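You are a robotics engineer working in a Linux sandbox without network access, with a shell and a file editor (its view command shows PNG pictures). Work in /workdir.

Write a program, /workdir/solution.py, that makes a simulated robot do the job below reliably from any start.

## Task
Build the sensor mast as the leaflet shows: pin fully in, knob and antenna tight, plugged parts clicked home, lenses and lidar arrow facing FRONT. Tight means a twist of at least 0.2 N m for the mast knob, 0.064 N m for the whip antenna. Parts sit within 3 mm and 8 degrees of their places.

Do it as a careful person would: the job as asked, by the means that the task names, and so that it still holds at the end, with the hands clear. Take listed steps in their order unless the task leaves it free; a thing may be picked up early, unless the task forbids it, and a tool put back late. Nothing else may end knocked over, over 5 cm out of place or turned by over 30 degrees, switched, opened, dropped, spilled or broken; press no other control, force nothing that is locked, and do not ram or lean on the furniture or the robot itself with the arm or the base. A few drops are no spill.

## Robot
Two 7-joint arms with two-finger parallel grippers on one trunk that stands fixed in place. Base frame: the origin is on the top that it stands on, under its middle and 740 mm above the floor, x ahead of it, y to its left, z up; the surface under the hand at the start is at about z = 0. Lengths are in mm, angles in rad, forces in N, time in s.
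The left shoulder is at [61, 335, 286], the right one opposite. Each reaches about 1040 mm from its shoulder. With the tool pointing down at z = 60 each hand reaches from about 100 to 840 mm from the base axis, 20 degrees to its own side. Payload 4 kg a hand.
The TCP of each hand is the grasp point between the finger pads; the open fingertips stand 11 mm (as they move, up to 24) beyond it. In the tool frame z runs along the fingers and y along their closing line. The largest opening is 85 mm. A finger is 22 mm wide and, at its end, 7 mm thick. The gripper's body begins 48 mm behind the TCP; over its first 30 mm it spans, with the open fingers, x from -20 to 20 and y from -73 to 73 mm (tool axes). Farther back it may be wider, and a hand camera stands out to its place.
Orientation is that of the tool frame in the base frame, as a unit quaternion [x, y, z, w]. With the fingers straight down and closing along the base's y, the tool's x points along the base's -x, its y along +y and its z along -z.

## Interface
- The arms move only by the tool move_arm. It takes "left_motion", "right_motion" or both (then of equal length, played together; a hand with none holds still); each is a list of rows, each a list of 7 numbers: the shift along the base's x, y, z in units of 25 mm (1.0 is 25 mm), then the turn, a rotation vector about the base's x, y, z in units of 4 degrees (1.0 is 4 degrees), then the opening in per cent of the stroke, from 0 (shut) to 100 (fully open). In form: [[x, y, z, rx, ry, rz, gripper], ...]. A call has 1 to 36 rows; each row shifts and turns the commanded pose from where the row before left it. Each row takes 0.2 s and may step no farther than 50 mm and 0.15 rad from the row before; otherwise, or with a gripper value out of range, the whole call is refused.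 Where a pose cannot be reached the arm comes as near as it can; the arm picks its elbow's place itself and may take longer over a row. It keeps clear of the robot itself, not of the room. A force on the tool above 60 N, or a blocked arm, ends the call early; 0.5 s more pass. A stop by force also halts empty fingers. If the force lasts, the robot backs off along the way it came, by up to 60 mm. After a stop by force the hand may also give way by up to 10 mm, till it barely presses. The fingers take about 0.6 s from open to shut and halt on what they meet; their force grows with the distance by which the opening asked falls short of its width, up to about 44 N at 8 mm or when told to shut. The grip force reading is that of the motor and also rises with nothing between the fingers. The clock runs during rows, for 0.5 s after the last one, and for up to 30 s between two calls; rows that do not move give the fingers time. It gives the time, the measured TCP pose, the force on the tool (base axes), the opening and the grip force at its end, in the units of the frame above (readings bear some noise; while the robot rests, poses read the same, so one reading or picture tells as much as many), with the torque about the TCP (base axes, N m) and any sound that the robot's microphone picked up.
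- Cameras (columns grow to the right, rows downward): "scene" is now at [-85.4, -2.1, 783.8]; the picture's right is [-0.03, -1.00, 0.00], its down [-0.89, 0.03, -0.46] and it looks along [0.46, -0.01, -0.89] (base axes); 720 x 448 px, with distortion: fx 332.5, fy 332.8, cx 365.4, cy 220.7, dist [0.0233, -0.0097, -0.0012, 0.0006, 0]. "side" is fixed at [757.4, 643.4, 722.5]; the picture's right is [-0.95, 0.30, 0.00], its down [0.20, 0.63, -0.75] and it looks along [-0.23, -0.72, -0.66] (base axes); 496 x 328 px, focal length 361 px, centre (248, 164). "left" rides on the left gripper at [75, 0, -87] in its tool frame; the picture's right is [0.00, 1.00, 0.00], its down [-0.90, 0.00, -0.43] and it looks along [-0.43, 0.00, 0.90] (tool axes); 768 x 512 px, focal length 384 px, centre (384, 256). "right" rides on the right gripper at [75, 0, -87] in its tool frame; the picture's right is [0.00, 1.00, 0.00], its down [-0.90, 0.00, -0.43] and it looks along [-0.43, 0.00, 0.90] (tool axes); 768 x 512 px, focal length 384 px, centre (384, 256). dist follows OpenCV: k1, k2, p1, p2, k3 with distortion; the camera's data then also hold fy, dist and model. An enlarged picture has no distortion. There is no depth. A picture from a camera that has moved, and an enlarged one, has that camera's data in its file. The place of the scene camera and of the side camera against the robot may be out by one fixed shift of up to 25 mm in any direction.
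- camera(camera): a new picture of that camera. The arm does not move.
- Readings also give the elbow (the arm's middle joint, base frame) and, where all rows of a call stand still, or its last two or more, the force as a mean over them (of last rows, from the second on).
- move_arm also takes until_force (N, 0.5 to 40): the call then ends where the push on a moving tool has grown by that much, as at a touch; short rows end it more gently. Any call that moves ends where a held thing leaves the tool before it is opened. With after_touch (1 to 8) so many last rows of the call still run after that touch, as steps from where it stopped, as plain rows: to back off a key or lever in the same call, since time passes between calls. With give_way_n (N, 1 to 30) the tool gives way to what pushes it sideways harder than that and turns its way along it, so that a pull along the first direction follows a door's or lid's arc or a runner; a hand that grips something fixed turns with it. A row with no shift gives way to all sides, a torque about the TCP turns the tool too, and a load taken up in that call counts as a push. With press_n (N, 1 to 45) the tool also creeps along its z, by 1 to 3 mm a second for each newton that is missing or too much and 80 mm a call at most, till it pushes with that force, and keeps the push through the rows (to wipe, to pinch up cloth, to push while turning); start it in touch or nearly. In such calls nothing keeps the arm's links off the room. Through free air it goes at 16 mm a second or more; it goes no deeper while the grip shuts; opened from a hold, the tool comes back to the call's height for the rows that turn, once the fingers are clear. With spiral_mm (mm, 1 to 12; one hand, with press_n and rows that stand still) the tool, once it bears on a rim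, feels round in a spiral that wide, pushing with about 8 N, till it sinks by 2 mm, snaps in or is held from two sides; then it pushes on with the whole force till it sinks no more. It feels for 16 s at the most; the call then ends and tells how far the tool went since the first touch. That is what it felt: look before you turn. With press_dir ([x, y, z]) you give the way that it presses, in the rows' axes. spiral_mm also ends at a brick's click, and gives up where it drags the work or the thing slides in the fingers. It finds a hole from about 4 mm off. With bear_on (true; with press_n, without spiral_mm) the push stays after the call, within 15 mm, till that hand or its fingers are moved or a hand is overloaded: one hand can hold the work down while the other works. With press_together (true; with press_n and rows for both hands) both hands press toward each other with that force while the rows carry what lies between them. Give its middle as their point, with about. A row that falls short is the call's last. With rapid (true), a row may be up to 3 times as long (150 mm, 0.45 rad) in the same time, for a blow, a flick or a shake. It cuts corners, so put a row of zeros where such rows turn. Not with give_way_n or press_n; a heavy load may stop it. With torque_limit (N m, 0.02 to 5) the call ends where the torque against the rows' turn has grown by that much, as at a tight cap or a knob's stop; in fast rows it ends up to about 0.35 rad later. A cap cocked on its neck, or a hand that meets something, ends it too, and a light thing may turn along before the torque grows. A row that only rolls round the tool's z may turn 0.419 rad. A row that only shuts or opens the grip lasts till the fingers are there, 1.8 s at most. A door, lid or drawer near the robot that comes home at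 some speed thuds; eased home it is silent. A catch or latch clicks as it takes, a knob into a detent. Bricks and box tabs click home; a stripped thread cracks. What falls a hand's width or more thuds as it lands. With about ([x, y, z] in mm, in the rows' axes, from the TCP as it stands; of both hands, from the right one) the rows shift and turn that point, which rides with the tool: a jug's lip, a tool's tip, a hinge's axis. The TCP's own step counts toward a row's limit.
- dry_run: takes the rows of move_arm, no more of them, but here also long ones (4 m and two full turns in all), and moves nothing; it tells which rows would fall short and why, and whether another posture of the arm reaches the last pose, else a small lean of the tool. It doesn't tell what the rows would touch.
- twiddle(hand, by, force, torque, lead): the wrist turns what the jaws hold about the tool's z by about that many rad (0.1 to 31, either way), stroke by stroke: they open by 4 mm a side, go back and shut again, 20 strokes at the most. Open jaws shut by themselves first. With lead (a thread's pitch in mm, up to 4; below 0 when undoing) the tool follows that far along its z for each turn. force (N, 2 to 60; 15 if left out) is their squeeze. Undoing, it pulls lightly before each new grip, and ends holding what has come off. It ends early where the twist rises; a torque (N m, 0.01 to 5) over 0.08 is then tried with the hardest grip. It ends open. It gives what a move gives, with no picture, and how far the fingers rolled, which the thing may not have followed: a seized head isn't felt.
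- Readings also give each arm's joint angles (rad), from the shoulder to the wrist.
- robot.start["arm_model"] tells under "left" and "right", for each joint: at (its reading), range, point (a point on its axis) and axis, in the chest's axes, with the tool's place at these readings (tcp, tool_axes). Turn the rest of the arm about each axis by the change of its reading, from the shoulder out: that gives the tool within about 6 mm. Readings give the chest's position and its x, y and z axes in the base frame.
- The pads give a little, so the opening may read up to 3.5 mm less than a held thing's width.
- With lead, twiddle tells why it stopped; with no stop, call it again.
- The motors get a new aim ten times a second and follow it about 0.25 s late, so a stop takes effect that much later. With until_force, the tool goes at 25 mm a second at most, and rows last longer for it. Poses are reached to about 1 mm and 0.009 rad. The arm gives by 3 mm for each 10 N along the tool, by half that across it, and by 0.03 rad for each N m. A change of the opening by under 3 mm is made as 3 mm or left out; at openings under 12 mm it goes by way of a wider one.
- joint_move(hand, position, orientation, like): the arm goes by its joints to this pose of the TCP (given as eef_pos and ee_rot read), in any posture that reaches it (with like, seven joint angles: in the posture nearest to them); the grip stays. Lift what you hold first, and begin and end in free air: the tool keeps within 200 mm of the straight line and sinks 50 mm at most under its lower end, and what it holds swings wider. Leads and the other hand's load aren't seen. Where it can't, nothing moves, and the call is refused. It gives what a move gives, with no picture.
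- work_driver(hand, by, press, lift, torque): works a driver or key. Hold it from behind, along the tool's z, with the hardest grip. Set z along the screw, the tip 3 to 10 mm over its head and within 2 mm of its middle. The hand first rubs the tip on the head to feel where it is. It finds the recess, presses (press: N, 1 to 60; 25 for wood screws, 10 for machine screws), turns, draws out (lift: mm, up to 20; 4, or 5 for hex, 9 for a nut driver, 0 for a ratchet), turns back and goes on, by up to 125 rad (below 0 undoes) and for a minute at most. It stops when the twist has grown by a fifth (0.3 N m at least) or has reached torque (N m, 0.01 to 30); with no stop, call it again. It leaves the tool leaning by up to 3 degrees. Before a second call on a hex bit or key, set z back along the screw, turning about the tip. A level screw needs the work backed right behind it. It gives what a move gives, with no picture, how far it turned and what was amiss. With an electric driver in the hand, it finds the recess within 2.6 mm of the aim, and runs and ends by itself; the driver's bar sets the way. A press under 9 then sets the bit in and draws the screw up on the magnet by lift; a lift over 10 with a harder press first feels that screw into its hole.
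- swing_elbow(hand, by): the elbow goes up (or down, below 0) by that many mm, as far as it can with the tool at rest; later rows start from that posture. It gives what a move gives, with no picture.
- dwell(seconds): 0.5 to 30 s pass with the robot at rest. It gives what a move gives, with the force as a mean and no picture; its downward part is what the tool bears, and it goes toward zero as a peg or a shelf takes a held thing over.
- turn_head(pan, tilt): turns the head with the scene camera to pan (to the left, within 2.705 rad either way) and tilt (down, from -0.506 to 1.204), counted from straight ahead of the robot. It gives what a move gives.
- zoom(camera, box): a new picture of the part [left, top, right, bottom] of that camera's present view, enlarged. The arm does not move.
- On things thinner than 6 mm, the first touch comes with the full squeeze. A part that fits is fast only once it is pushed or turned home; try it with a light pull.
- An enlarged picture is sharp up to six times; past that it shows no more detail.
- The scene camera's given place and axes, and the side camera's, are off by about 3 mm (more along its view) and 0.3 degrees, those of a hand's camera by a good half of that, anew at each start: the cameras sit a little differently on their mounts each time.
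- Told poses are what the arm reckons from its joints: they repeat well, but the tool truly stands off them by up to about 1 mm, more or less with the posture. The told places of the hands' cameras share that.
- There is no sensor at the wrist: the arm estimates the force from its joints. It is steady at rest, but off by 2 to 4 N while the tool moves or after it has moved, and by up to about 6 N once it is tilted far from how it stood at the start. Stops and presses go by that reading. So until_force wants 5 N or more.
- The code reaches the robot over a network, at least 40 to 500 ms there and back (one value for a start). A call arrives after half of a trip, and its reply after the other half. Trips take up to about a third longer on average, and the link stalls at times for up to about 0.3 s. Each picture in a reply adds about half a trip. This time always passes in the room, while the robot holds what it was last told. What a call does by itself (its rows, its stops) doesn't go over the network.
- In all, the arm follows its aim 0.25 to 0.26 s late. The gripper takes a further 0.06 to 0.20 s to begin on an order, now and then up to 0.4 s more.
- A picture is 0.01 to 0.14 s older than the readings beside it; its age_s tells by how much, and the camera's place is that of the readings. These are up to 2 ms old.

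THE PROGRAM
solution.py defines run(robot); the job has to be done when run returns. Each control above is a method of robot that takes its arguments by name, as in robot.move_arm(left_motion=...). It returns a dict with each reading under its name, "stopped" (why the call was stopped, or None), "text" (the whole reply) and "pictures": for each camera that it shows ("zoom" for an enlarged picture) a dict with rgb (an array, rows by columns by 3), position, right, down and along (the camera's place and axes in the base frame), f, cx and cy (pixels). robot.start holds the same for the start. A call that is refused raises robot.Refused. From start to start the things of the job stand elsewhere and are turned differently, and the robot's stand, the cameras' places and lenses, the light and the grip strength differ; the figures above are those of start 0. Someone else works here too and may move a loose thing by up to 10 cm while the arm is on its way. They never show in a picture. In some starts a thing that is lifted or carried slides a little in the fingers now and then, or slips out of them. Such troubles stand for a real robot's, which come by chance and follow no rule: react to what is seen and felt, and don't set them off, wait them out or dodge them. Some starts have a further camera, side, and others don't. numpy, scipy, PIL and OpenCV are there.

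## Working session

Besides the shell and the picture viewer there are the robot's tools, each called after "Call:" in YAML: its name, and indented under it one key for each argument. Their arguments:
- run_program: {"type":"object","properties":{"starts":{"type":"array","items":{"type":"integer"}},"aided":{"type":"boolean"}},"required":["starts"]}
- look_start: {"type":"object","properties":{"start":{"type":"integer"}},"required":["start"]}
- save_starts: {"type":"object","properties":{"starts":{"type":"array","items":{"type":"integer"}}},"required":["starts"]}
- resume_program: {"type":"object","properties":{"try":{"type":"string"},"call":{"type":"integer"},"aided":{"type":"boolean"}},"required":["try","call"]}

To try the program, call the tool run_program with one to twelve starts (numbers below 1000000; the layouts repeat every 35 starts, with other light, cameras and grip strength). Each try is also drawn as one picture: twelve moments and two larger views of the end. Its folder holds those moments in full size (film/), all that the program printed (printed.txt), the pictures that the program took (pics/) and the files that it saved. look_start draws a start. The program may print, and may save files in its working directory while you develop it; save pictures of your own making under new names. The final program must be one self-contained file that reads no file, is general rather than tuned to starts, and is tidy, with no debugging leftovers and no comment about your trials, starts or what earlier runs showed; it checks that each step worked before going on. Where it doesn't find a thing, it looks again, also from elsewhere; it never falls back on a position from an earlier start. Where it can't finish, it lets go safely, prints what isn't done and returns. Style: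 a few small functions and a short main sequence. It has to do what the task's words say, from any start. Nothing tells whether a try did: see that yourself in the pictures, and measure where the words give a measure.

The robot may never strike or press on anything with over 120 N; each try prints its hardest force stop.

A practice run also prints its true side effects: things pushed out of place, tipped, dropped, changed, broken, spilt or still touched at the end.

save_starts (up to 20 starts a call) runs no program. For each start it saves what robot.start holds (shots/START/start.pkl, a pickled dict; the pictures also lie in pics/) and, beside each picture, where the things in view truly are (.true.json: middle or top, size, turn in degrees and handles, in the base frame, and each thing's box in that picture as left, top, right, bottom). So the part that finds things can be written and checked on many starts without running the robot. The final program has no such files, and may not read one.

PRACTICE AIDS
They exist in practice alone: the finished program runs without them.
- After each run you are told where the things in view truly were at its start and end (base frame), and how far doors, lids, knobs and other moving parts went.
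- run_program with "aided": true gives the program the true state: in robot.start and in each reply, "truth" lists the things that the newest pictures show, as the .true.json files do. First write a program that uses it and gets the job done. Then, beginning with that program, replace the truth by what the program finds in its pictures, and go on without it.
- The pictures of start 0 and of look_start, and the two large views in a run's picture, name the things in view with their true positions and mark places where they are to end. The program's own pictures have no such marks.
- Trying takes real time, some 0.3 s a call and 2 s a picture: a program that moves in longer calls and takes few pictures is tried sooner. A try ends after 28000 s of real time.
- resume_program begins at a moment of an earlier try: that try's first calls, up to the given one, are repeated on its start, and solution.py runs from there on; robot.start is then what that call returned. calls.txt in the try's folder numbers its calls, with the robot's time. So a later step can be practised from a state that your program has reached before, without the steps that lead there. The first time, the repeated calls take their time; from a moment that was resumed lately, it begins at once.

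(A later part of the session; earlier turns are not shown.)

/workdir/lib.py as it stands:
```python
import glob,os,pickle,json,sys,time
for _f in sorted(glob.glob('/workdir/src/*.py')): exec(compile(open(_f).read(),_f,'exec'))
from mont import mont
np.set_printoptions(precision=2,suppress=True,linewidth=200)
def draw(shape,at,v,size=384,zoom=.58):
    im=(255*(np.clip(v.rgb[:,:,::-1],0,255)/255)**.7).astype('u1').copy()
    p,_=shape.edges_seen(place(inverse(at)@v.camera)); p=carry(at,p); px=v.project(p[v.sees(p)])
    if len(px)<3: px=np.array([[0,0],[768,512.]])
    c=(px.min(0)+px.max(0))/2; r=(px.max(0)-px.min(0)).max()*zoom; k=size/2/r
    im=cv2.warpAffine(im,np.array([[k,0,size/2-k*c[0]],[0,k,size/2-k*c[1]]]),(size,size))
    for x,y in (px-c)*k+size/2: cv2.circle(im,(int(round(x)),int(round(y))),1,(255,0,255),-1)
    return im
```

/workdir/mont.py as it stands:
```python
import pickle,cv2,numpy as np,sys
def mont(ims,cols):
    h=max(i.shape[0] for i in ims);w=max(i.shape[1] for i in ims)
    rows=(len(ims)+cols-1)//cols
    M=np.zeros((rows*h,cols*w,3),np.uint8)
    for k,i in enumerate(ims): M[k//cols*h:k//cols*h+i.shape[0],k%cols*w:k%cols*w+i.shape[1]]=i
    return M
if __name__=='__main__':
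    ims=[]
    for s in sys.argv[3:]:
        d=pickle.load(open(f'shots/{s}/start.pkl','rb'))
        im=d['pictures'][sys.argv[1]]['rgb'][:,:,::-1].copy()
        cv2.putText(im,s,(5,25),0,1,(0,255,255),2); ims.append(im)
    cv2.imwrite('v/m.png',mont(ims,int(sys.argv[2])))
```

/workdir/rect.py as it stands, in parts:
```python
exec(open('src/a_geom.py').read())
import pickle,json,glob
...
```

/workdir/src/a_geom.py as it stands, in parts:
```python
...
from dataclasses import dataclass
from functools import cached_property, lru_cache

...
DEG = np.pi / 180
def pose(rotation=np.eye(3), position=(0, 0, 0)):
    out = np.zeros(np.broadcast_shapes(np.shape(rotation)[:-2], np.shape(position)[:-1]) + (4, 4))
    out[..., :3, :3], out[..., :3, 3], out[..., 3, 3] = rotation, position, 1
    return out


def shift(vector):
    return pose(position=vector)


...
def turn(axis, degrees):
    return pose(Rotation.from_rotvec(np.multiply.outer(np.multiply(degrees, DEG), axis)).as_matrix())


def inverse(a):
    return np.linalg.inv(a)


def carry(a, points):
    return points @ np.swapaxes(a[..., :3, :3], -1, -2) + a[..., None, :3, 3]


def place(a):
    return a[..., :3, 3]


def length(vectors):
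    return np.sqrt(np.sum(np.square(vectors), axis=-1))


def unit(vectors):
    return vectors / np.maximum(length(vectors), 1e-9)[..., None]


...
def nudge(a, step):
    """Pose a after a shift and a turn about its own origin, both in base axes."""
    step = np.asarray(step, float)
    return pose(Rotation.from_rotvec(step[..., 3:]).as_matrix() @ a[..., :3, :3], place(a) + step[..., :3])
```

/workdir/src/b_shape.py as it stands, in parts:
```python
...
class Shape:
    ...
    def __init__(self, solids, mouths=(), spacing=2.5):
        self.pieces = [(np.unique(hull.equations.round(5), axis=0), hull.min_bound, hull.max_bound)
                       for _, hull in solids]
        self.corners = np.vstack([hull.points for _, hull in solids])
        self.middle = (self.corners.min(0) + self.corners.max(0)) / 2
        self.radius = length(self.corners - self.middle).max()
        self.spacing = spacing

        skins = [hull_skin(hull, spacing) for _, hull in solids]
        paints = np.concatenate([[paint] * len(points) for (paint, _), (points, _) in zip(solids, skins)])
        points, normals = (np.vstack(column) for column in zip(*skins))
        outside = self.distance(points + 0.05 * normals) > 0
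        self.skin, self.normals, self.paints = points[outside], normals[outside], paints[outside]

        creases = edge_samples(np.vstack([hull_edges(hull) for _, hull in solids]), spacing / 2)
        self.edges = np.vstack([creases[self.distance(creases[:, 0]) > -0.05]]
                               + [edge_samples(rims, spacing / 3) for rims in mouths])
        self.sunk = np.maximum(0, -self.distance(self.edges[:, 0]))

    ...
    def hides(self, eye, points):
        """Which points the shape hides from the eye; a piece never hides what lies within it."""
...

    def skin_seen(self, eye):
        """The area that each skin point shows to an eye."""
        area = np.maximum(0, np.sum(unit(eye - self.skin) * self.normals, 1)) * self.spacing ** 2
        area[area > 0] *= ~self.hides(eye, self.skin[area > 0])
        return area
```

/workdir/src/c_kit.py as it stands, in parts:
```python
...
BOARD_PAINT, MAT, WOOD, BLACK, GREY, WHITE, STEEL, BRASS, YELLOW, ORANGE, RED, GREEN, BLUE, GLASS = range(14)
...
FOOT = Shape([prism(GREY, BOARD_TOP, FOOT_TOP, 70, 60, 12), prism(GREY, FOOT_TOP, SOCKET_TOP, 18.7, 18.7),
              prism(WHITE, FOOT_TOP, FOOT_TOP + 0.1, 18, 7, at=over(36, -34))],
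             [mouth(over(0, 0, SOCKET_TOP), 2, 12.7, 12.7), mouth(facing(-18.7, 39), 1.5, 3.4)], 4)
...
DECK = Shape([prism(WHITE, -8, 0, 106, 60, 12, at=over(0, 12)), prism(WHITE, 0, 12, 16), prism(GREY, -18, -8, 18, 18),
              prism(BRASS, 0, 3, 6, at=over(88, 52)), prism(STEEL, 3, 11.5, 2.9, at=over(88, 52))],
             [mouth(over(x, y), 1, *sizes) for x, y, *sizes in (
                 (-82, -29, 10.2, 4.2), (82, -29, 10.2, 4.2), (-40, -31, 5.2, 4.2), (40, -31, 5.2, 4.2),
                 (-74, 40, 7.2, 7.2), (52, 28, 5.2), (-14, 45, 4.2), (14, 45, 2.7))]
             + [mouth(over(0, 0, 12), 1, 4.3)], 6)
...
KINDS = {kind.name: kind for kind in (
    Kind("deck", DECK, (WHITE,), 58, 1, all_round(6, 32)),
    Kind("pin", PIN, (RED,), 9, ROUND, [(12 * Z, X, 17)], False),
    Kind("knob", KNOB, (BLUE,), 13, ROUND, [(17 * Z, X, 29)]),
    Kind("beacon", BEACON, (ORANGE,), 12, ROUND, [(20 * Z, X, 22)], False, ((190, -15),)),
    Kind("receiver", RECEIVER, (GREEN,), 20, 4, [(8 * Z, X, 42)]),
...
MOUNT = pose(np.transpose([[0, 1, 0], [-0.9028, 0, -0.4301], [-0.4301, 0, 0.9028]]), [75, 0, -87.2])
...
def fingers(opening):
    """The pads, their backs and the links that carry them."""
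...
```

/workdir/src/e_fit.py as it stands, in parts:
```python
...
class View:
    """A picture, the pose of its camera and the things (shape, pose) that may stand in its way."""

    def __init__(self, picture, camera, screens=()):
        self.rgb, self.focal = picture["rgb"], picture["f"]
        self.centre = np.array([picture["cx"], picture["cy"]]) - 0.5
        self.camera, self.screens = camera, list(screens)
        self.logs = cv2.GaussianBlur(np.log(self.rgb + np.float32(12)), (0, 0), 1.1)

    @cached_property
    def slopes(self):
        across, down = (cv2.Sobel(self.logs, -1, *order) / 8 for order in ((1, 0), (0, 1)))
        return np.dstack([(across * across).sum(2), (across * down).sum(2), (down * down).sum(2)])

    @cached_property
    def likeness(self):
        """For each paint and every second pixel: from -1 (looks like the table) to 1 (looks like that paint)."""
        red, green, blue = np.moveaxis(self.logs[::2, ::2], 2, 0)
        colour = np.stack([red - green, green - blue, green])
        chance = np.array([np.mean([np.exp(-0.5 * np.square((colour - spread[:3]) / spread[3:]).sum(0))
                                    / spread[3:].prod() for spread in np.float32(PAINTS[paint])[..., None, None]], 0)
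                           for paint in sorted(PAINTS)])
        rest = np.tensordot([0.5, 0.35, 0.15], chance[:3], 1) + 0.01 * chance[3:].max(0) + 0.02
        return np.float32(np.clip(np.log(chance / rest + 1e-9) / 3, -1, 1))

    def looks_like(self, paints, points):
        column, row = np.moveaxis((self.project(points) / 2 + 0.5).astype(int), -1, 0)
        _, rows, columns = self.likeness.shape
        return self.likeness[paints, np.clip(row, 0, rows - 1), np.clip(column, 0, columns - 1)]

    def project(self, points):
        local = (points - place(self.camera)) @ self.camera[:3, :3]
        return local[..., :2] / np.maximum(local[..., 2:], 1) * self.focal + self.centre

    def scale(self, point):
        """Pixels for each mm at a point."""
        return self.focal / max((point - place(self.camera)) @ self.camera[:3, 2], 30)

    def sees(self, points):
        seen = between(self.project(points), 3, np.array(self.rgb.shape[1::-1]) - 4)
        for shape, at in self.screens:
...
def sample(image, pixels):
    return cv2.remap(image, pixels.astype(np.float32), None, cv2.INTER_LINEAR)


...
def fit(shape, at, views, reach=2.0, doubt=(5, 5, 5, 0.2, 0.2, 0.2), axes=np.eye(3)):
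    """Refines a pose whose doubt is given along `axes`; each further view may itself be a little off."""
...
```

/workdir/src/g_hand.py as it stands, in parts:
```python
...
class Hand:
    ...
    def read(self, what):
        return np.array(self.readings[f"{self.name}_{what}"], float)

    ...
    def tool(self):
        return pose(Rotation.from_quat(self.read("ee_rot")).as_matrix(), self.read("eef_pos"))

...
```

View /workdir/v/m.png

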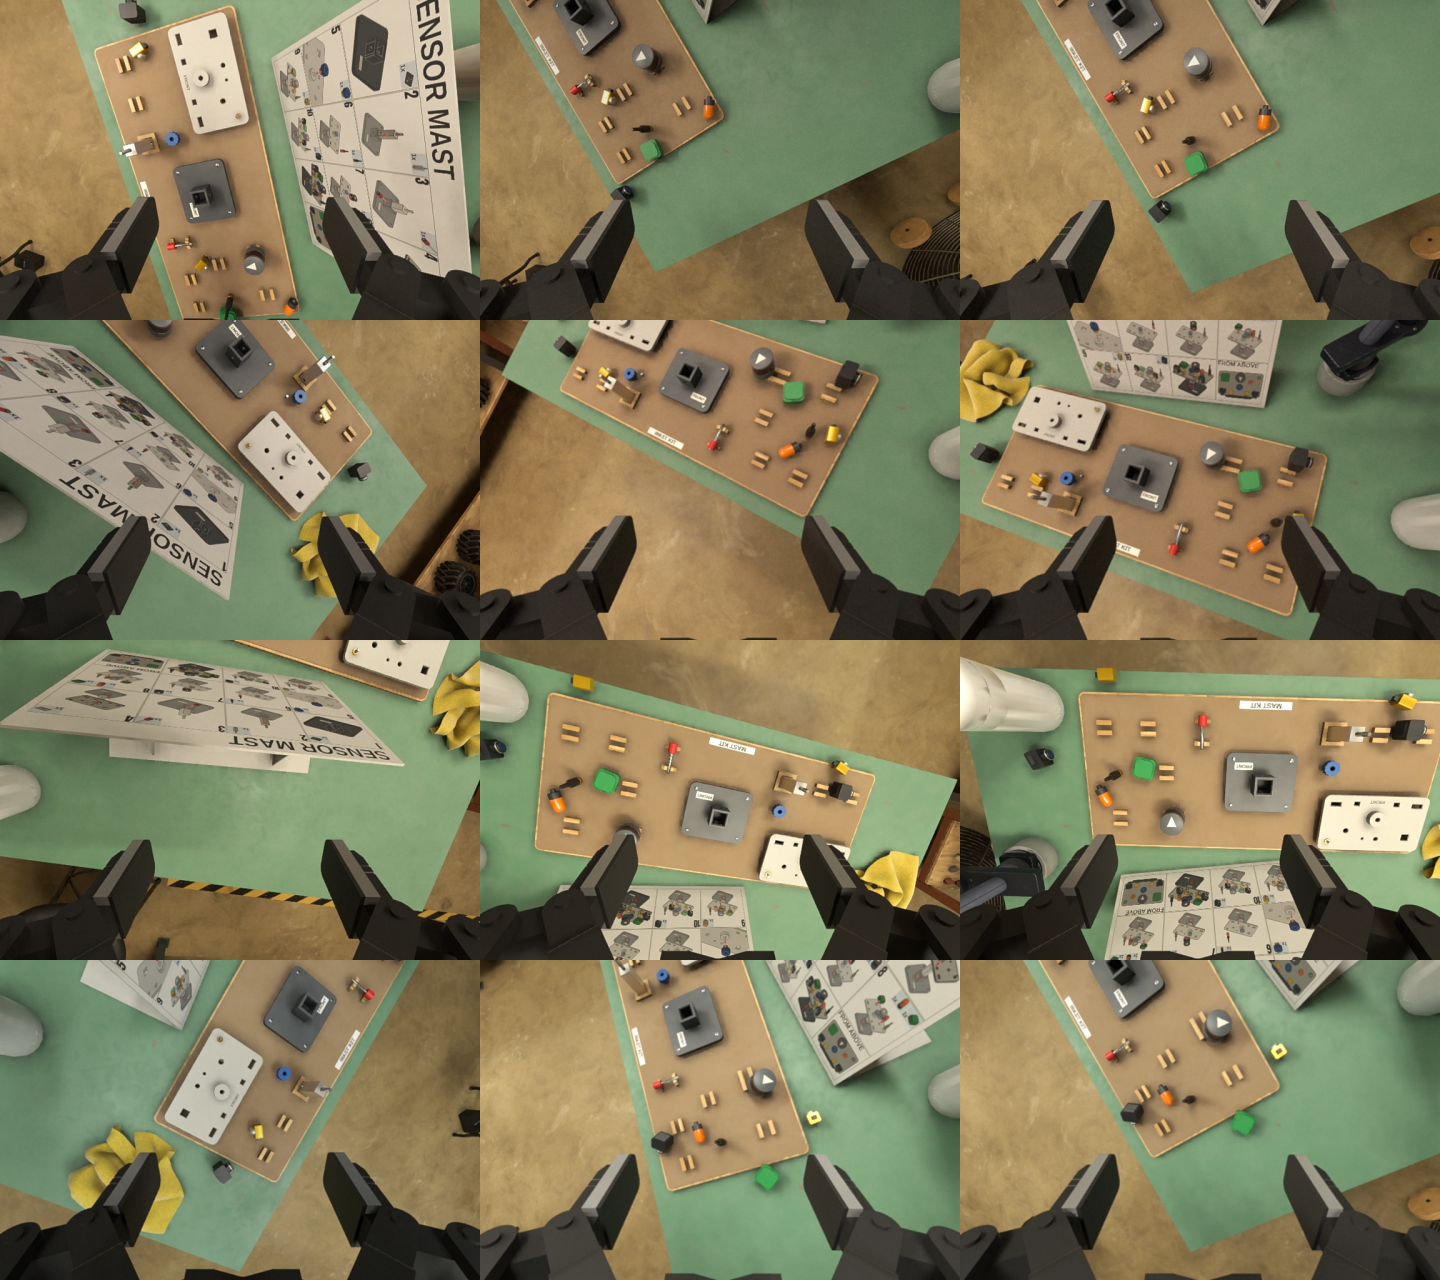

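```bash
cd /workdir && python3 - <<'E'
s=open('src/b_shape.py').read()
s=s.replace('''        self.corners = np.vstack([hull.points for _, hull in solids])
''','''        self.hulls = [hull.points for _, hull in solids]
        self.corners = np.vstack(self.hulls)
''')
s=s[:s.index('    def skin_seen')]+'''    @cached_property
    def uncovered(self):
        eyes = self.middle + (250 + 2 * self.radius) * DIRECTIONS
        return np.array([~self.hides(eye, self.skin) | (self.normals @ (eye - self.middle) < 0) for eye in eyes])

    def skin_seen(self, eyes, every=1):
        """The area that each skin point, or each so many, shows to each eye."""
        sights = unit(eyes - self.middle)
        area = np.maximum(0, sights @ self.normals[::every].T) * every * self.spacing ** 2
        return area * self.uncovered[np.argmax(sights @ DIRECTIONS.T, 1), ::every]


'''
open('src/b_shape.py','w').write(s)
s=open('src/a_geom.py').read()
s=s.replace('''    step = np.asarray(step, float)
    return pose(Rotation.from_rotvec(step[..., 3:]).as_matrix() @ a[..., :3, :3], place(a) + step[..., :3])
''','''    step = np.asarray(step, float)
    return pose(Rotation.from_rotvec(step[..., 3:]).as_matrix() @ a[..., :3, :3], place(a) + step[..., :3])


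def product(*poses):
    """Every chain of one pose from each of the given sets."""
    return reduce(lambda a, b: (a.reshape(-1, 1, 4, 4) @ b).reshape(-1, 4, 4), poses)


def grid(xs, ys, z=0):
    return np.stack(np.broadcast_arrays(*np.meshgrid(xs, ys), z), -1).astype(float)


LEANS = turn(Z, np.arange(120) * 137.508) @ turn(Y, np.arccos(np.linspace(1, -1, 120)) / DEG)
DIRECTIONS = LEANS[:, :3, 2]
''').replace("cached_property, lru_cache","cached_property, lru_cache, reduce")
open('src/a_geom.py','w').write(s)
s=open('src/e_fit.py').read()
s=s.replace('''        return np.float32(np.clip(np.log(chance / rest + 1e-9) / 3, -1, 1))

    def looks_like(self, paints, points):
        column, row = np.moveaxis((self.project(points) / 2 + 0.5).astype(int), -1, 0)
        _, rows, columns = self.likeness.shape
        return self.likeness[paints, np.clip(row, 0, rows - 1), np.clip(column, 0, columns - 1)]
''','''        return np.float32(np.clip(np.log(chance / rest + 1e-9) / 3, -1, 1))

    def blank(self, shape, at):
        """Leaves the pixels of a known thing out of all further searches."""
        for corners in shape.hulls:
            outline = cv2.convexHull(np.int32(self.project(carry(at, corners)) / 2 + 0.5))
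            cv2.fillConvexPoly(self.free, outline, 0)
            cv2.polylines(self.free, [outline], True, 0, int(2.5 * self.scale(place(at))) + 1)

    def looks_like(self, paints, points):
        """The likeness of points to their paints, and whether each of them falls on a free pixel."""
        column, row = np.moveaxis((self.project(points) / 2 + 0.5).astype(int), -1, 0)
        rows, columns = self.free.shape
        pixel = np.clip(row, 0, rows - 1) * columns + np.clip(column, 0, columns - 1)
        free = self.free.take(pixel)
        return self.likeness.take(paints * self.free.size + pixel) * free, free
''').replace('''(0, 0), 1.1)
''','''(0, 0), 1.1)
        self.free = np.pad(np.ones_like(self.rgb[2:-2:2, 2:-2:2, 0]), 1)
        for shape, at in self.screens:
            self.blank(shape, at)
''')
open('src/e_fit.py','w').write(s)
E
cat > src/f_sight.py <<'E'
# ------------------------------------------------------------------ recognising things

def paint_score(shape, poses, views, points=300):
    """For each pose, the area that the shape explains better than the table does, and the area in view."""
    every = len(shape.skin) // points + 1
    skin, back = carry(poses, shape.skin[::every]), inverse(poses)
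    total = np.zeros((2, len(poses)))
    for view in views:
        area = shape.skin_seen(place(back @ view.camera), every)
        total += [np.sum(area * seen, 1) for seen in view.looks_like(shape.paints[::every], skin)]
    return total


def distinct(poses, twins):
    """Which poses differ from all those before them."""
    z_alike, x_alike = (poses[:, :3, axis] @ poses[:, :3, axis].T for axis in (2, 0))
    x_alike = np.abs(np.sin(np.arccos(np.clip(x_alike, -1, 1)) * twins / 2)) < 0.13 * twins
    near = length(place(poses)[:, None] - place(poses)) < 10
    return ~np.triu((z_alike > 0.97) & x_alike & near, 1).any(0)


def search(shape, poses, views, wobble, twins=1, effort=300):
    """Lets the best of the given poses climb to where the shape's paints suit the views; best first."""
    dice, pivot = np.random.default_rng(0), shift(shape.middle)
    scores = np.concatenate([paint_score(shape, batch, views, effort // 2)[0]
                             for batch in np.array_split(poses, len(poses) // 2000 + 1)])
    for keep, size in zip(np.geomspace(effort / 2, 6, 14).astype(int), np.geomspace(1, 0.12, 14)):
        poses = poses[np.argsort(-scores)[:2 * keep]]
        poses = poses[distinct(poses, twins)][:keep]
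        brood = 3 * effort // len(poses)
        steps = dice.normal(size=(len(poses) * brood, 6)) * wobble * size
        steps[::brood] = 0
        trials = nudge(np.repeat(poses @ pivot, brood, 0), steps) @ inverse(pivot)
        scores = paint_score(shape, trials, views, effort)[0]
        best = scores.reshape(-1, brood).argmax(1) + np.arange(len(poses)) * brood
        poses, scores = trials[best], scores[best]
    poses = poses[np.argsort(-scores)]
    return poses[distinct(poses, twins)]


def paint_share(shape, at, views):
    explained, seen = paint_score(shape, at[None], views, 2000)[:, 0]
    return explained / (seen + 30)


def best_fit(shape, poses, views, **options):
    """Fits each pose to the edges, and gives the one that suits best with its share of matched edges."""
    poses, matches = (np.array(column) for column in zip(*[fit(shape, at, views, **options) for at in poses]))
    explained, seen = paint_score(shape, poses, views, 2000)
    best = np.argmax(explained / (seen.max() + 30) + matches)
    return poses[best], matches[best]


def spots(kind, views, points, pitch):
    """The points of a grid where the views show a blot of the kind's paints, the clearest first."""
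    marked, free = 0, 0
    for view in views:
        likeness, seen = view.looks_like(np.array(kind.marks)[:, None, None], points)
        marked, free = marked + np.maximum(likeness.max(0), 0), free + seen
    marked = np.float32(marked / (free + 0.2))
    inner, outer = (cv2.GaussianBlur(marked, (0, 0), kind.blot / pitch * size) for size in (0.6, 1.6))
    blots = inner - 1.3 * outer
    peaks = (blots == cv2.dilate(blots, np.ones((int(2 * kind.blot / pitch) | 1,) * 2))) & (blots > 0.05)
    return points[peaks][np.argsort(-blots[peaks])]


def guesses(kind, spot, views, effort=300):
    """The poses in which a part whose blot lies at the spot may be."""
    leans = LEANS[:6] if kind.shape is DECK else LEANS
    poses = product(shift(spot), leans, turn(Z, np.arange(0, 360 / kind.twins, 20)), shift(-kind.heart))
    return search(kind.shape, poses, views, np.repeat([3, 4 / kind.shape.radius], 3), kind.twins, effort)


E
cat >> lib.py <<'E'
NAMES={'square mast':'mast','lock pin':'pin','sensor deck':'deck','mast knob':'knob','whip antenna':'antenna','mast lidar':'lidar','status beacon':'beacon','position receiver':'receiver','head lamp':'lamp','mast camera':'camera'}
def load(f,opening=85,mount=MOUNT):
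    j=json.load(open(f[:-4]+'.json')); j['rgb']=cv2.imread(f)[:,:,::-1].copy()
    cam=pose(Rotation.from_matrix(np.transpose([j[a] for a in('right','down','along')])).as_matrix(),j['position']); tool=cam@inverse(MOUNT)
    return View(j,tool@mount,[(fingers(opening),tool)])
def truth_of(s):
    out={}
    for f in glob.glob(f'/workdir/shots/{s%35}/pics/*.true.json'):
        t=json.load(open(f))
        for x in (t if isinstance(t,list) else t['things']): out[(x['name'],tuple(x['centre']))]=x
    return list(out.values())
def label(im,t):
    cv2.putText(im,t,(3,14),0,.45,(0,0,0),3); cv2.putText(im,t,(3,14),0,.45,(0,255,255),1); return im
E
cat > t1.py <<'E'
from lib import *
# close views -> list of (start, truth thing, [views])
def cases():
    for d in sorted(glob.glob('runs/00[67]_*')):
        s=int(d.split('start')[1]); T=[t for t in truth_of(s) if t['name'] in NAMES or 'foot' in t['name']]
        fs=sorted(glob.glob(d+'/pics/*_zoom.png'))
        for a,b in zip(fs,fs[1:]):
            js=[json.load(open(f[:-4]+'.json')) for f in(a,b)]
            def tgt(j):
                R=np.array([j[k] for k in('right','down','along')]); l=(np.array([t['centre'] for t in T])-j['position'])@R.T
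                return int(np.argmin(length(l[:,:2]/l[:,2:]*j['f']+[j['cx']-384,j['cy']-256])))
            if tgt(js[0])==tgt(js[1]): yield s,T[tgt(js[0])],(a,b)
if __name__=='__main__':
    out=[];ims={}
    for s,t,fs in cases():
        if t['name'] not in NAMES or (len(sys.argv)>1 and NAMES[t['name']] not in sys.argv[1:]): continue
        k=KINDS[NAMES[t['name']]]; vs=[load(f) for f in fs]; t0=time.time()
        g=guesses(k,np.array(t['centre'])+[2,-3,2],vs); t1=time.time()
        at,m=best_fit(k.shape,g[:4],vs); sh=paint_share(k.shape,at,vs)
        out.append((s,t,fs,k.name,at,m,sh))
        ims.setdefault(k.name,[]).append(label(np.hstack([draw(k.shape,at,v,180) for v in vs]),f'{s} m{m:.2f} s{sh:.2f} t{t.get("tilt",0)}/{np.degrees(np.arccos(at[2,2])):.0f}'))
    print(t1-t0,time.time()-t1)
    if len(sys.argv)==1: pickle.dump(out,open('v/close.pkl','wb'))
    for n,i in ims.items():
        cv2.imwrite(f'v/c_{n}.png',mont(i,4)); print(n,len(i),np.array([[o[5],o[6]] for o in out if o[3]==n]).T)
E
python3 -c "
from lib import *
print(truth_of(3)[:2])"; OMP_NUM_THREADS=1 python3 t1.py
```

```text
[{'name': 'square mast', 'centre': [695.0, -335.0, 66.0], 'size': [25.0, 25.0, 110.0], 'yaw': 90.0, 'tilt': 0, 'foot_top_z': [11.0, 121.0], 'box': [0, 286, 39, 330]}, {'name': 'lock pin', 'centre': [690.0, -80.0, 28.0], 'size': [17.0, 17.0, 63.0], 'yaw': 90.0, 'tilt': 90, 'foot_top_z': [19.0, 36.0], 'box': [233, 272, 252, 324]}]
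0.33820247650146484 0.2977485656738281
pin 7 [[0.63 0.61 0.62 0.63 0.61 0.61 0.58]
 [0.64 0.58 0.68 0.61 0.56 0.67 0.67]]
lidar 6 [[0.28 0.43 0.34 0.39 0.39 0.35]
 [0.58 0.76 0.63 0.69 0.56 0.53]]
antenna 8 [[ 0.78  0.82  0.46  0.79  0.79  0.81  0.85  0.83]
 [ 0.31 -0.09  0.03 -0.1  -0.15 -0.32 -0.04 -0.23]]
camera 13 [[0.55 0.16 0.34 0.21 0.2  0.19 0.16 0.13 0.18 0.21 0.24 0.16 0.16]
 [0.59 0.72 0.79 0.61 0.49 0.51 0.44 0.52 0.49 0.4  0.43 0.47 0.62]]
lamp 13 [[0.51 0.57 0.59 0.69 0.62 0.67 0.69 0.54 0.38 0.62 0.58 0.6  0.71]
 [0.5  0.65 0.63 0.77 0.74 0.82 0.64 0.77 0.69 0.78 0.64 0.86 0.82]]
receiver 10 [[0.74 0.7  0.46 0.78 0.49 0.77 0.77 0.77 0.75 0.74]
 [0.33 0.87 0.54 0.89 0.85 0.96 0.91 0.82 0.92 0.93]]
beacon 8 [[0.66 0.68 0.68 0.74 0.7  0.7  0.74 0.73]
 [0.66 0.83 0.7  0.82 0.84 0.77 0.87 0.8 ]]
mast 4 [[ 0.16  0.11  0.22  0.16]
 [ 0.2  -0.12 -0.18 -0.19]]
deck 4 [[0.59 0.61 0.6  0.6 ]
 [0.89 0.86 0.89 0.87]]
knob 4 [[0.66 0.61 0.58 0.62]
 [0.74 0.75 0.75 0.76]]
```

```bash
cd /workdir && cat > st.py <<'E'
import cv2,sys,numpy as np
ims=[cv2.imread(f'v/c_{n}.png') for n in sys.argv[1:]]; w=max(i.shape[1] for i in ims)
cv2.imwrite('v/m.png',np.vstack([np.pad(i,((0,0),(0,w-i.shape[1]),(0,0))) for i in ims]))
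E
python3 st.py camera lidar mast antenna
```

```text
(no output)
```

View /workdir/v/m.png

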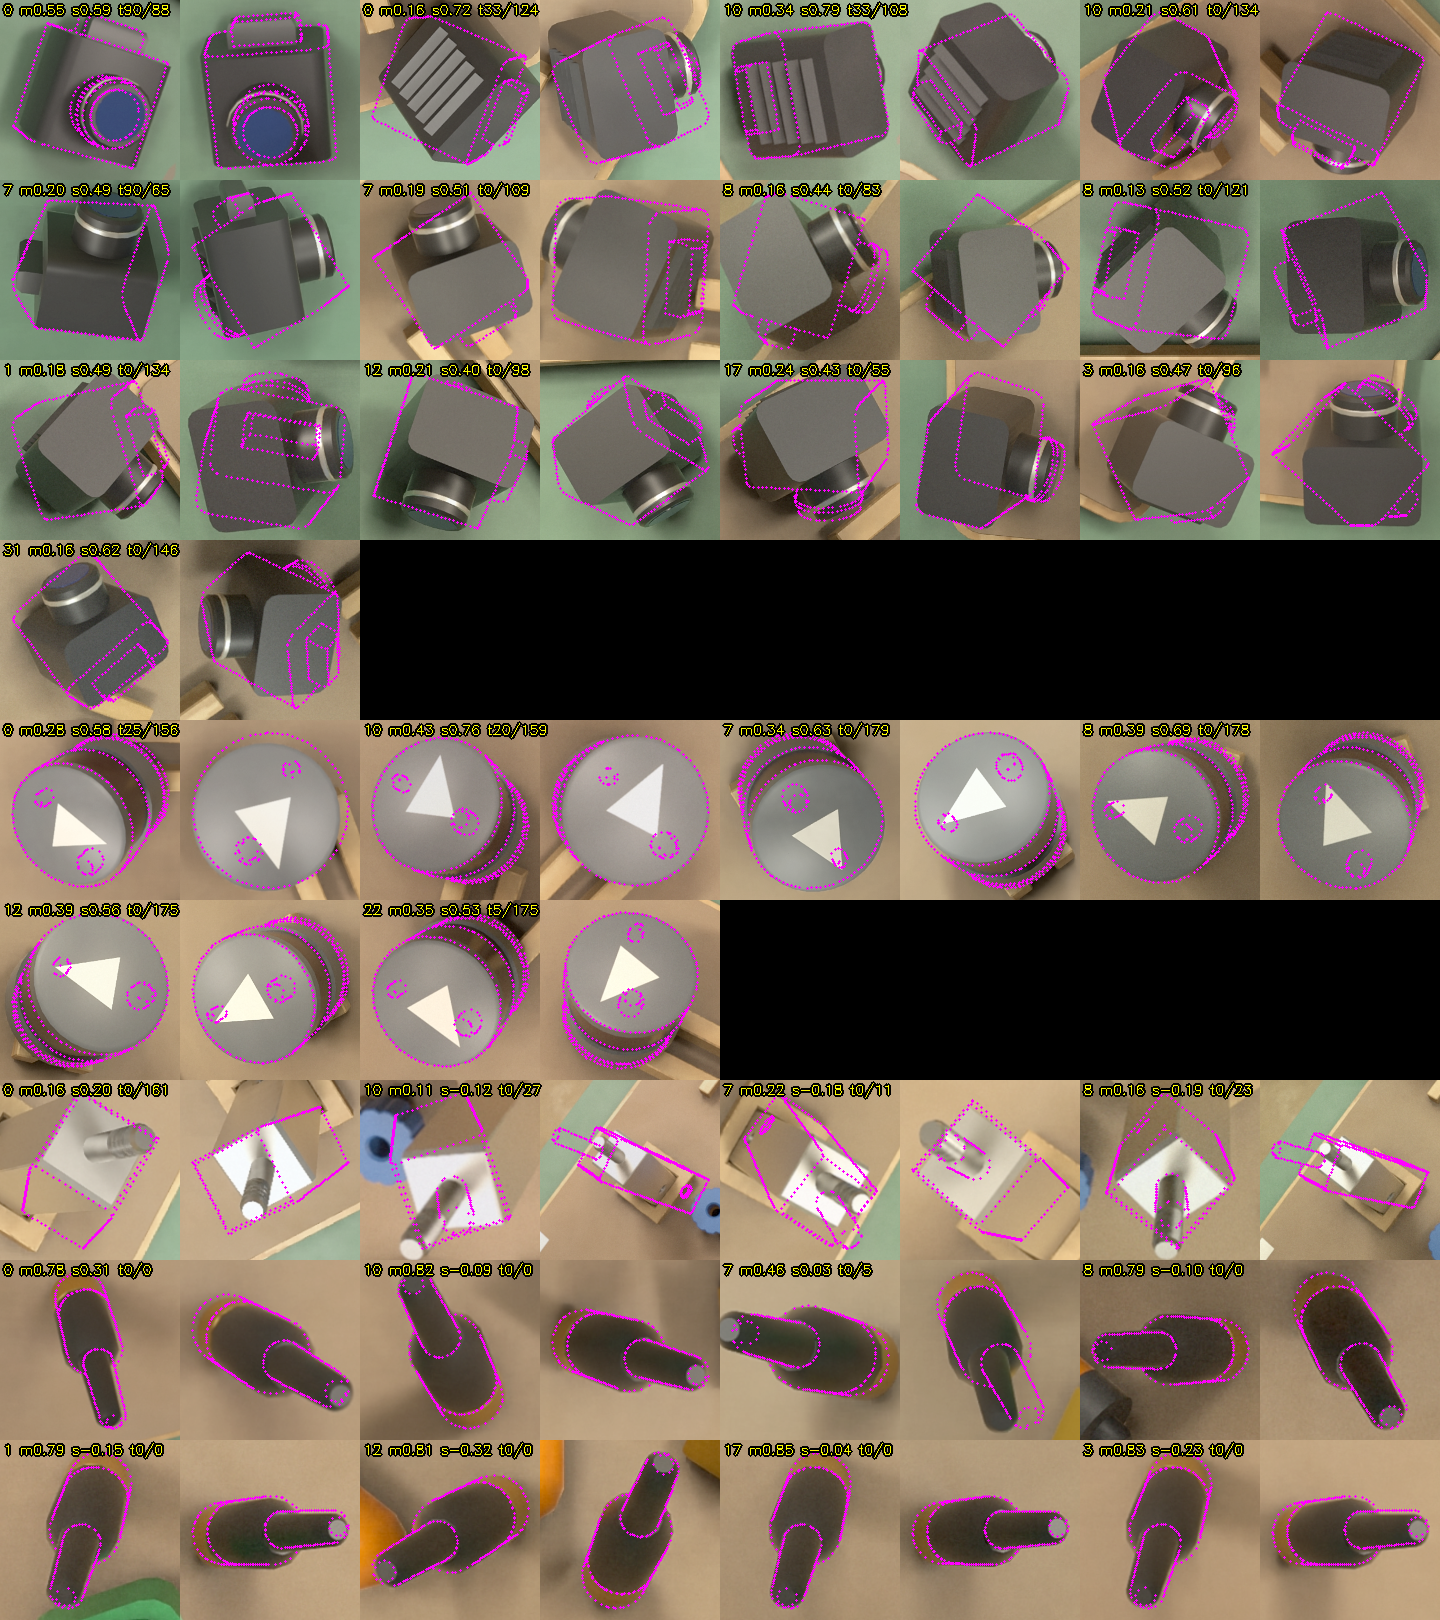

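```bash
cd /workdir && cat > t2.py <<'E'
from lib import *
from t1 import cases
old={o[2]:o for o in pickle.load(open('v/close.pkl','rb'))}
S={};good=[];ims=[]
def col(v,p):
    l=sample(v.logs,v.project(p)[None])[0]; return np.c_[l[:,0]-l[:,1],l[:,1]-l[:,2],l[:,1]]
for s,t,fs in cases():
    n=NAMES.get(t['name'],'foot'); sh=FOOT if n=='foot' else KINDS[n].shape; vs=[load(f) for f in fs]
    if t['tilt']==0 and n in('camera','lidar','mast','antenna','foot','deck'):
        at,m=max((fit(sh,shift(t['centre'])@turn(Z,t['yaw']+y)@shift(-sh.middle),vs,2.5) for y in(0,)),key=lambda x:x[1])
        ims.append(label(np.hstack([draw(sh,at,v,180) for v in vs]),f'{s} m{m:.2f}')) if n in('camera','foot','mast','lidar') else 0
    elif n!='foot' and old[fs][5]>.54: at,m=old[fs][4:6]
    else: continue
    good.append((s,n,fs,at,m))
    for v in vs:
        a=sh.skin_seen(place(inverse(at)@v.camera)[None])[0]/sh.spacing**2; k=a>np.random.rand(len(a))*.8+.2
        p=carry(at,sh.skin); k&=v.sees(p); c=col(v,p)
        for pt in set(sh.paints[k]): S.setdefault((n,pt),[]).append(c[k&(sh.paints==pt)])
pickle.dump(good,open('v/good.pkl','wb')); pickle.dump(S,open('v/S.pkl','wb'))
N='BOARD MAT WOOD BLACK GREY WHITE STEEL BRASS YELLOW ORANGE RED GREEN BLUE GLASS'.split()
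for (n,pt),c in sorted(S.items(),key=lambda x:x[0][::-1]):
    c=np.vstack(c); print(N[pt],n,len(c),*np.percentile(c,[5,25,50,75,95],axis=0).T)
cv2.imwrite('v/m.png',mont(ims,4)); print([t['size'] for t in truth_of(3) if 'camera' in t['name']])
E
OMP_NUM_THREADS=1 python3 t2.py
```

```text
BLACK antenna 575 [0.02 0.11 0.15 0.18 0.23] [0.13 0.2  0.25 0.3  0.39] [3.55 3.7  3.8  3.94 4.32]
BLACK beacon 885 [0.01 0.05 0.05 0.08 0.19] [0.06 0.08 0.09 0.12 0.24] [3.81 4.07 4.25 4.45 4.73]
BLACK camera 3013 [-0.09  0.03  0.05  0.07  0.17] [0.05 0.07 0.1  0.13 0.28] [3.66 4.   4.25 4.51 4.64]
BLACK lamp 188 [-0.03  0.03  0.06  0.12  0.22] [0.06 0.08 0.11 0.25 0.59] [3.72 4.14 4.34 4.59 4.84]
BLACK lidar 79 [0.08 0.15 0.23 0.26 0.3 ] [0.08 0.21 0.3  0.34 0.36] [3.84 3.95 4.06 4.21 4.45]
GREY foot 6908 [-0.01  0.01  0.02  0.05  0.08] [0.03 0.05 0.08 0.1  0.12] [4.11 4.53 4.69 4.81 4.97]
GREY lidar 944 [-0.02 -0.01  0.01  0.04  0.15] [0.05 0.06 0.09 0.1  0.25] [4.19 4.55 4.75 4.94 5.08]
WHITE deck 5090 [0.03 0.03 0.04 0.06 0.09] [0.08 0.09 0.12 0.14 0.17] [4.91 5.38 5.41 5.45 5.54]
WHITE foot 216 [0.   0.02 0.03 0.04 0.06] [0.04 0.08 0.11 0.15 0.18] [4.91 5.27 5.38 5.5  5.58]
WHITE lidar 101 [-0.02  0.01  0.02  0.03  0.04] [0.04 0.1  0.12 0.14 0.16] [5.   5.36 5.38 5.57 5.58]
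STEEL camera 82 [-0.01  0.03  0.06  0.09  0.16] [0.03 0.11 0.14 0.2  0.29] [3.77 4.38 4.71 4.98 5.45]
STEEL deck 6 [0.01 0.02 0.05 0.09 0.1 ] [0.04 0.08 0.1  0.11 0.13] [5.06 5.24 5.29 5.45 5.53]
STEEL lamp 342 [-0.02  0.02  0.07  0.1   0.21] [0.01 0.12 0.17 0.23 0.39] [4.62 4.86 5.04 5.28 5.53]
STEEL mast 664 [-0.01  0.05  0.15  0.22  0.28] [-0.01  0.1   0.22  0.35  0.42] [4.41 4.62 4.87 5.29 5.56]
STEEL pin 675 [0.01 0.06 0.11 0.16 0.25] [0.04 0.12 0.18 0.27 0.42] [4.41 4.61 4.75 5.   5.43]
BRASS antenna 72 [0.26 0.36 0.39 0.42 0.45] [0.43 0.71 0.75 0.8  0.86] [4.11 4.18 4.29 4.45 4.57]
BRASS deck 18 [0.01 0.08 0.16 0.19 0.26] [0.09 0.21 0.37 0.5  0.7 ] [4.79 5.01 5.14 5.32 5.5 ]
YELLOW lamp 2262 [-0.    0.14  0.23  0.27  0.35] [0.16 0.85 1.28 1.51 1.62] [4.48 4.86 5.07 5.36 5.57]
ORANGE beacon 1640 [0.38 0.59 0.65 0.67 0.69] [0.43 1.11 1.48 1.82 2.13] [4.3  4.6  4.75 4.88 5.05]
RED pin 1013 [0.58 0.89 1.1  1.22 1.3 ] [0.09 0.13 0.17 0.21 0.3 ] [3.73 4.   4.2  4.49 4.82]
GREEN receiver 2772 [-0.85 -0.8  -0.73 -0.48 -0.34] [0.38 0.47 0.59 0.63 0.68] [4.44 4.83 5.03 5.19 5.25]
BLUE knob 1047 [-0.37 -0.32 -0.26 -0.19  0.03] [-0.38 -0.33 -0.27 -0.24 -0.04] [3.47 4.72 4.83 4.97 5.08]
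GLASS camera 67 [-0.28 -0.27 -0.26  0.04  0.18] [-0.52 -0.51 -0.49 -0.08  0.18] [3.98 4.03 4.06 4.12 4.33]
[[36.0, 39.0, 42.0], [36.0, 39.0, 42.0]]
```

View /workdir/v/m.png

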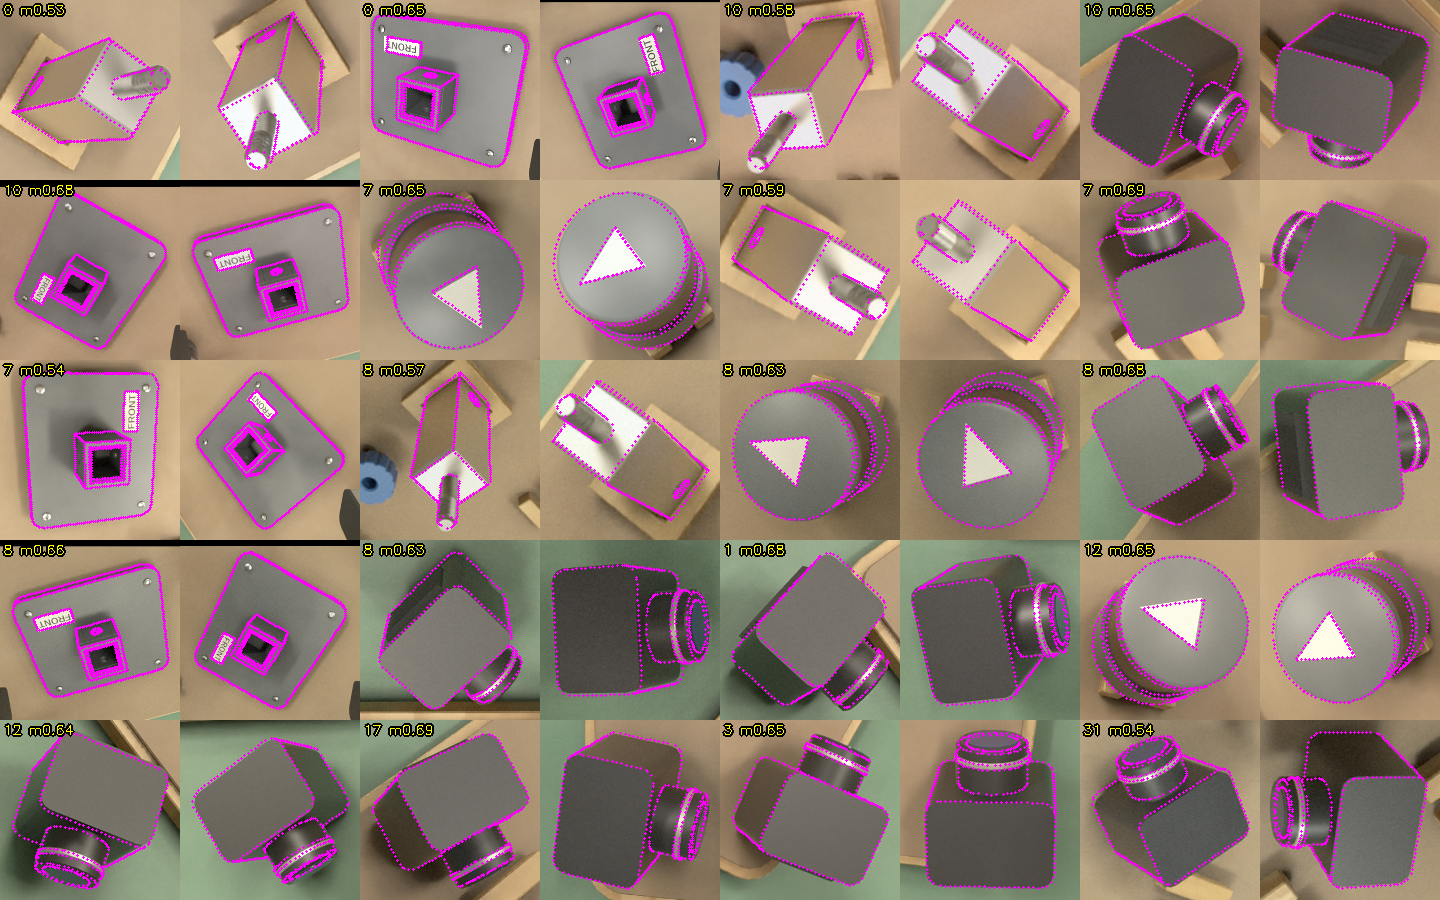

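```bash
cd /workdir && cat > t3.py <<'E'
from lib import *
good=pickle.load(open('v/good.pkl','rb')); B=[]
for s,n,fs,at,m in good:
    if n in('foot','deck','mast'): continue
    for f in fs:
        v=load(f); v.blank(KINDS[n].shape,at); l=v.logs[::2,::2][(v.free>0)&(cv2.erode(v.free,np.ones((45,45)))==0)][::37]
        B.append(np.c_[l[:,0]-l[:,1],l[:,1]-l[:,2],l[:,1]])
B=np.vstack(B); S=pickle.load(open('v/S.pkl','rb')); K=np.vstack(S['camera',BLACK]+S['antenna',BLACK]+S['lidar',BLACK])
for lo in np.arange(3.4,5.6,.2):
    for nm,b in(('board',B[B[:,0]>.12]),('mat',B[B[:,0]<-.1]),('mid',B[(B[:,0]>-.1)&(B[:,0]<.12)]),('black',K)):
        c=b[(b[:,2]>lo)&(b[:,2]<lo+.2)]
        print(f'{nm} {len(c)/len(K if nm=="black" else B):.3f}',*([c.mean(0)[:2],c.std(0)[:2]] if len(c)>3 else ['-'*23]),end=' | ')
    print(round(lo,1))
E
OMP_NUM_THREADS=1 python3 t3.py
```

```text
board 0.001 [0.23 0.33] [0.07 0.08] | mat 0.000 [-0.16  0.41] [0.05 0.08] | mid 0.000 [0.02 0.24] [0.06 0.22] | black 0.032 [0.09 0.21] [0.09 0.08] | 3.4
board 0.002 [0.21 0.34] [0.07 0.1 ] | mat 0.001 [-0.15  0.33] [0.03 0.05] | mid 0.001 [0.03 0.25] [0.06 0.13] | black 0.123 [0.1  0.22] [0.09 0.08] | 3.6
board 0.005 [0.22 0.35] [0.08 0.14] | mat 0.001 [-0.17  0.24] [0.05 0.21] | mid 0.002 [0.05 0.19] [0.05 0.13] | black 0.177 [0.09 0.17] [0.09 0.11] | 3.8
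board 0.007 [0.24 0.39] [0.08 0.15] | mat 0.002 [-0.18  0.29] [0.1  0.09] | mid 0.002 [0.06 0.22] [0.06 0.16] | black 0.193 [0.07 0.13] [0.09 0.11] | 4.0
board 0.019 [0.24 0.36] [0.07 0.19] | mat 0.004 [-0.2   0.29] [0.11 0.1 ] | mid 0.001 [0.05 0.23] [0.06 0.16] | black 0.134 [0.06 0.12] [0.08 0.09] | 4.2
board 0.048 [0.23 0.34] [0.06 0.18] | mat 0.014 [-0.21  0.29] [0.13 0.1 ] | mid 0.002 [0.03 0.15] [0.05 0.12] | black 0.253 [0.04 0.1 ] [0.03 0.03] | 4.4
board 0.125 [0.22 0.33] [0.04 0.13] | mat 0.045 [-0.2   0.28] [0.09 0.06] | mid 0.004 [0.04 0.17] [0.05 0.12] | black 0.069 [0.04 0.12] [0.05 0.05] | 4.6
board 0.308 [0.2  0.32] [0.03 0.08] | mat 0.091 [-0.21  0.28] [0.08 0.05] | mid 0.005 [0.05 0.16] [0.05 0.12] | black 0.005 [0.05 0.16] [0.08 0.08] | 4.8
board 0.162 [0.19 0.32] [0.03 0.07] | mat 0.110 [-0.21  0.27] [0.09 0.05] | mid 0.004 [0.06 0.23] [0.05 0.11] | black 0.001 [0.06 0.21] [0.14 0.12] | 5.0
board 0.014 [0.2 0.4] [0.03 0.11] | mat 0.009 [-0.19  0.25] [0.05 0.03] | mid 0.004 [0.05 0.12] [0.05 0.06] | black 0.000 ----------------------- | 5.2
board 0.001 [0.14 0.35] [0.01 0.02] | mat 0.000 ----------------------- | mid 0.003 [0.02 0.09] [0.03 0.1 ] | black 0.000 ----------------------- | 5.4
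```

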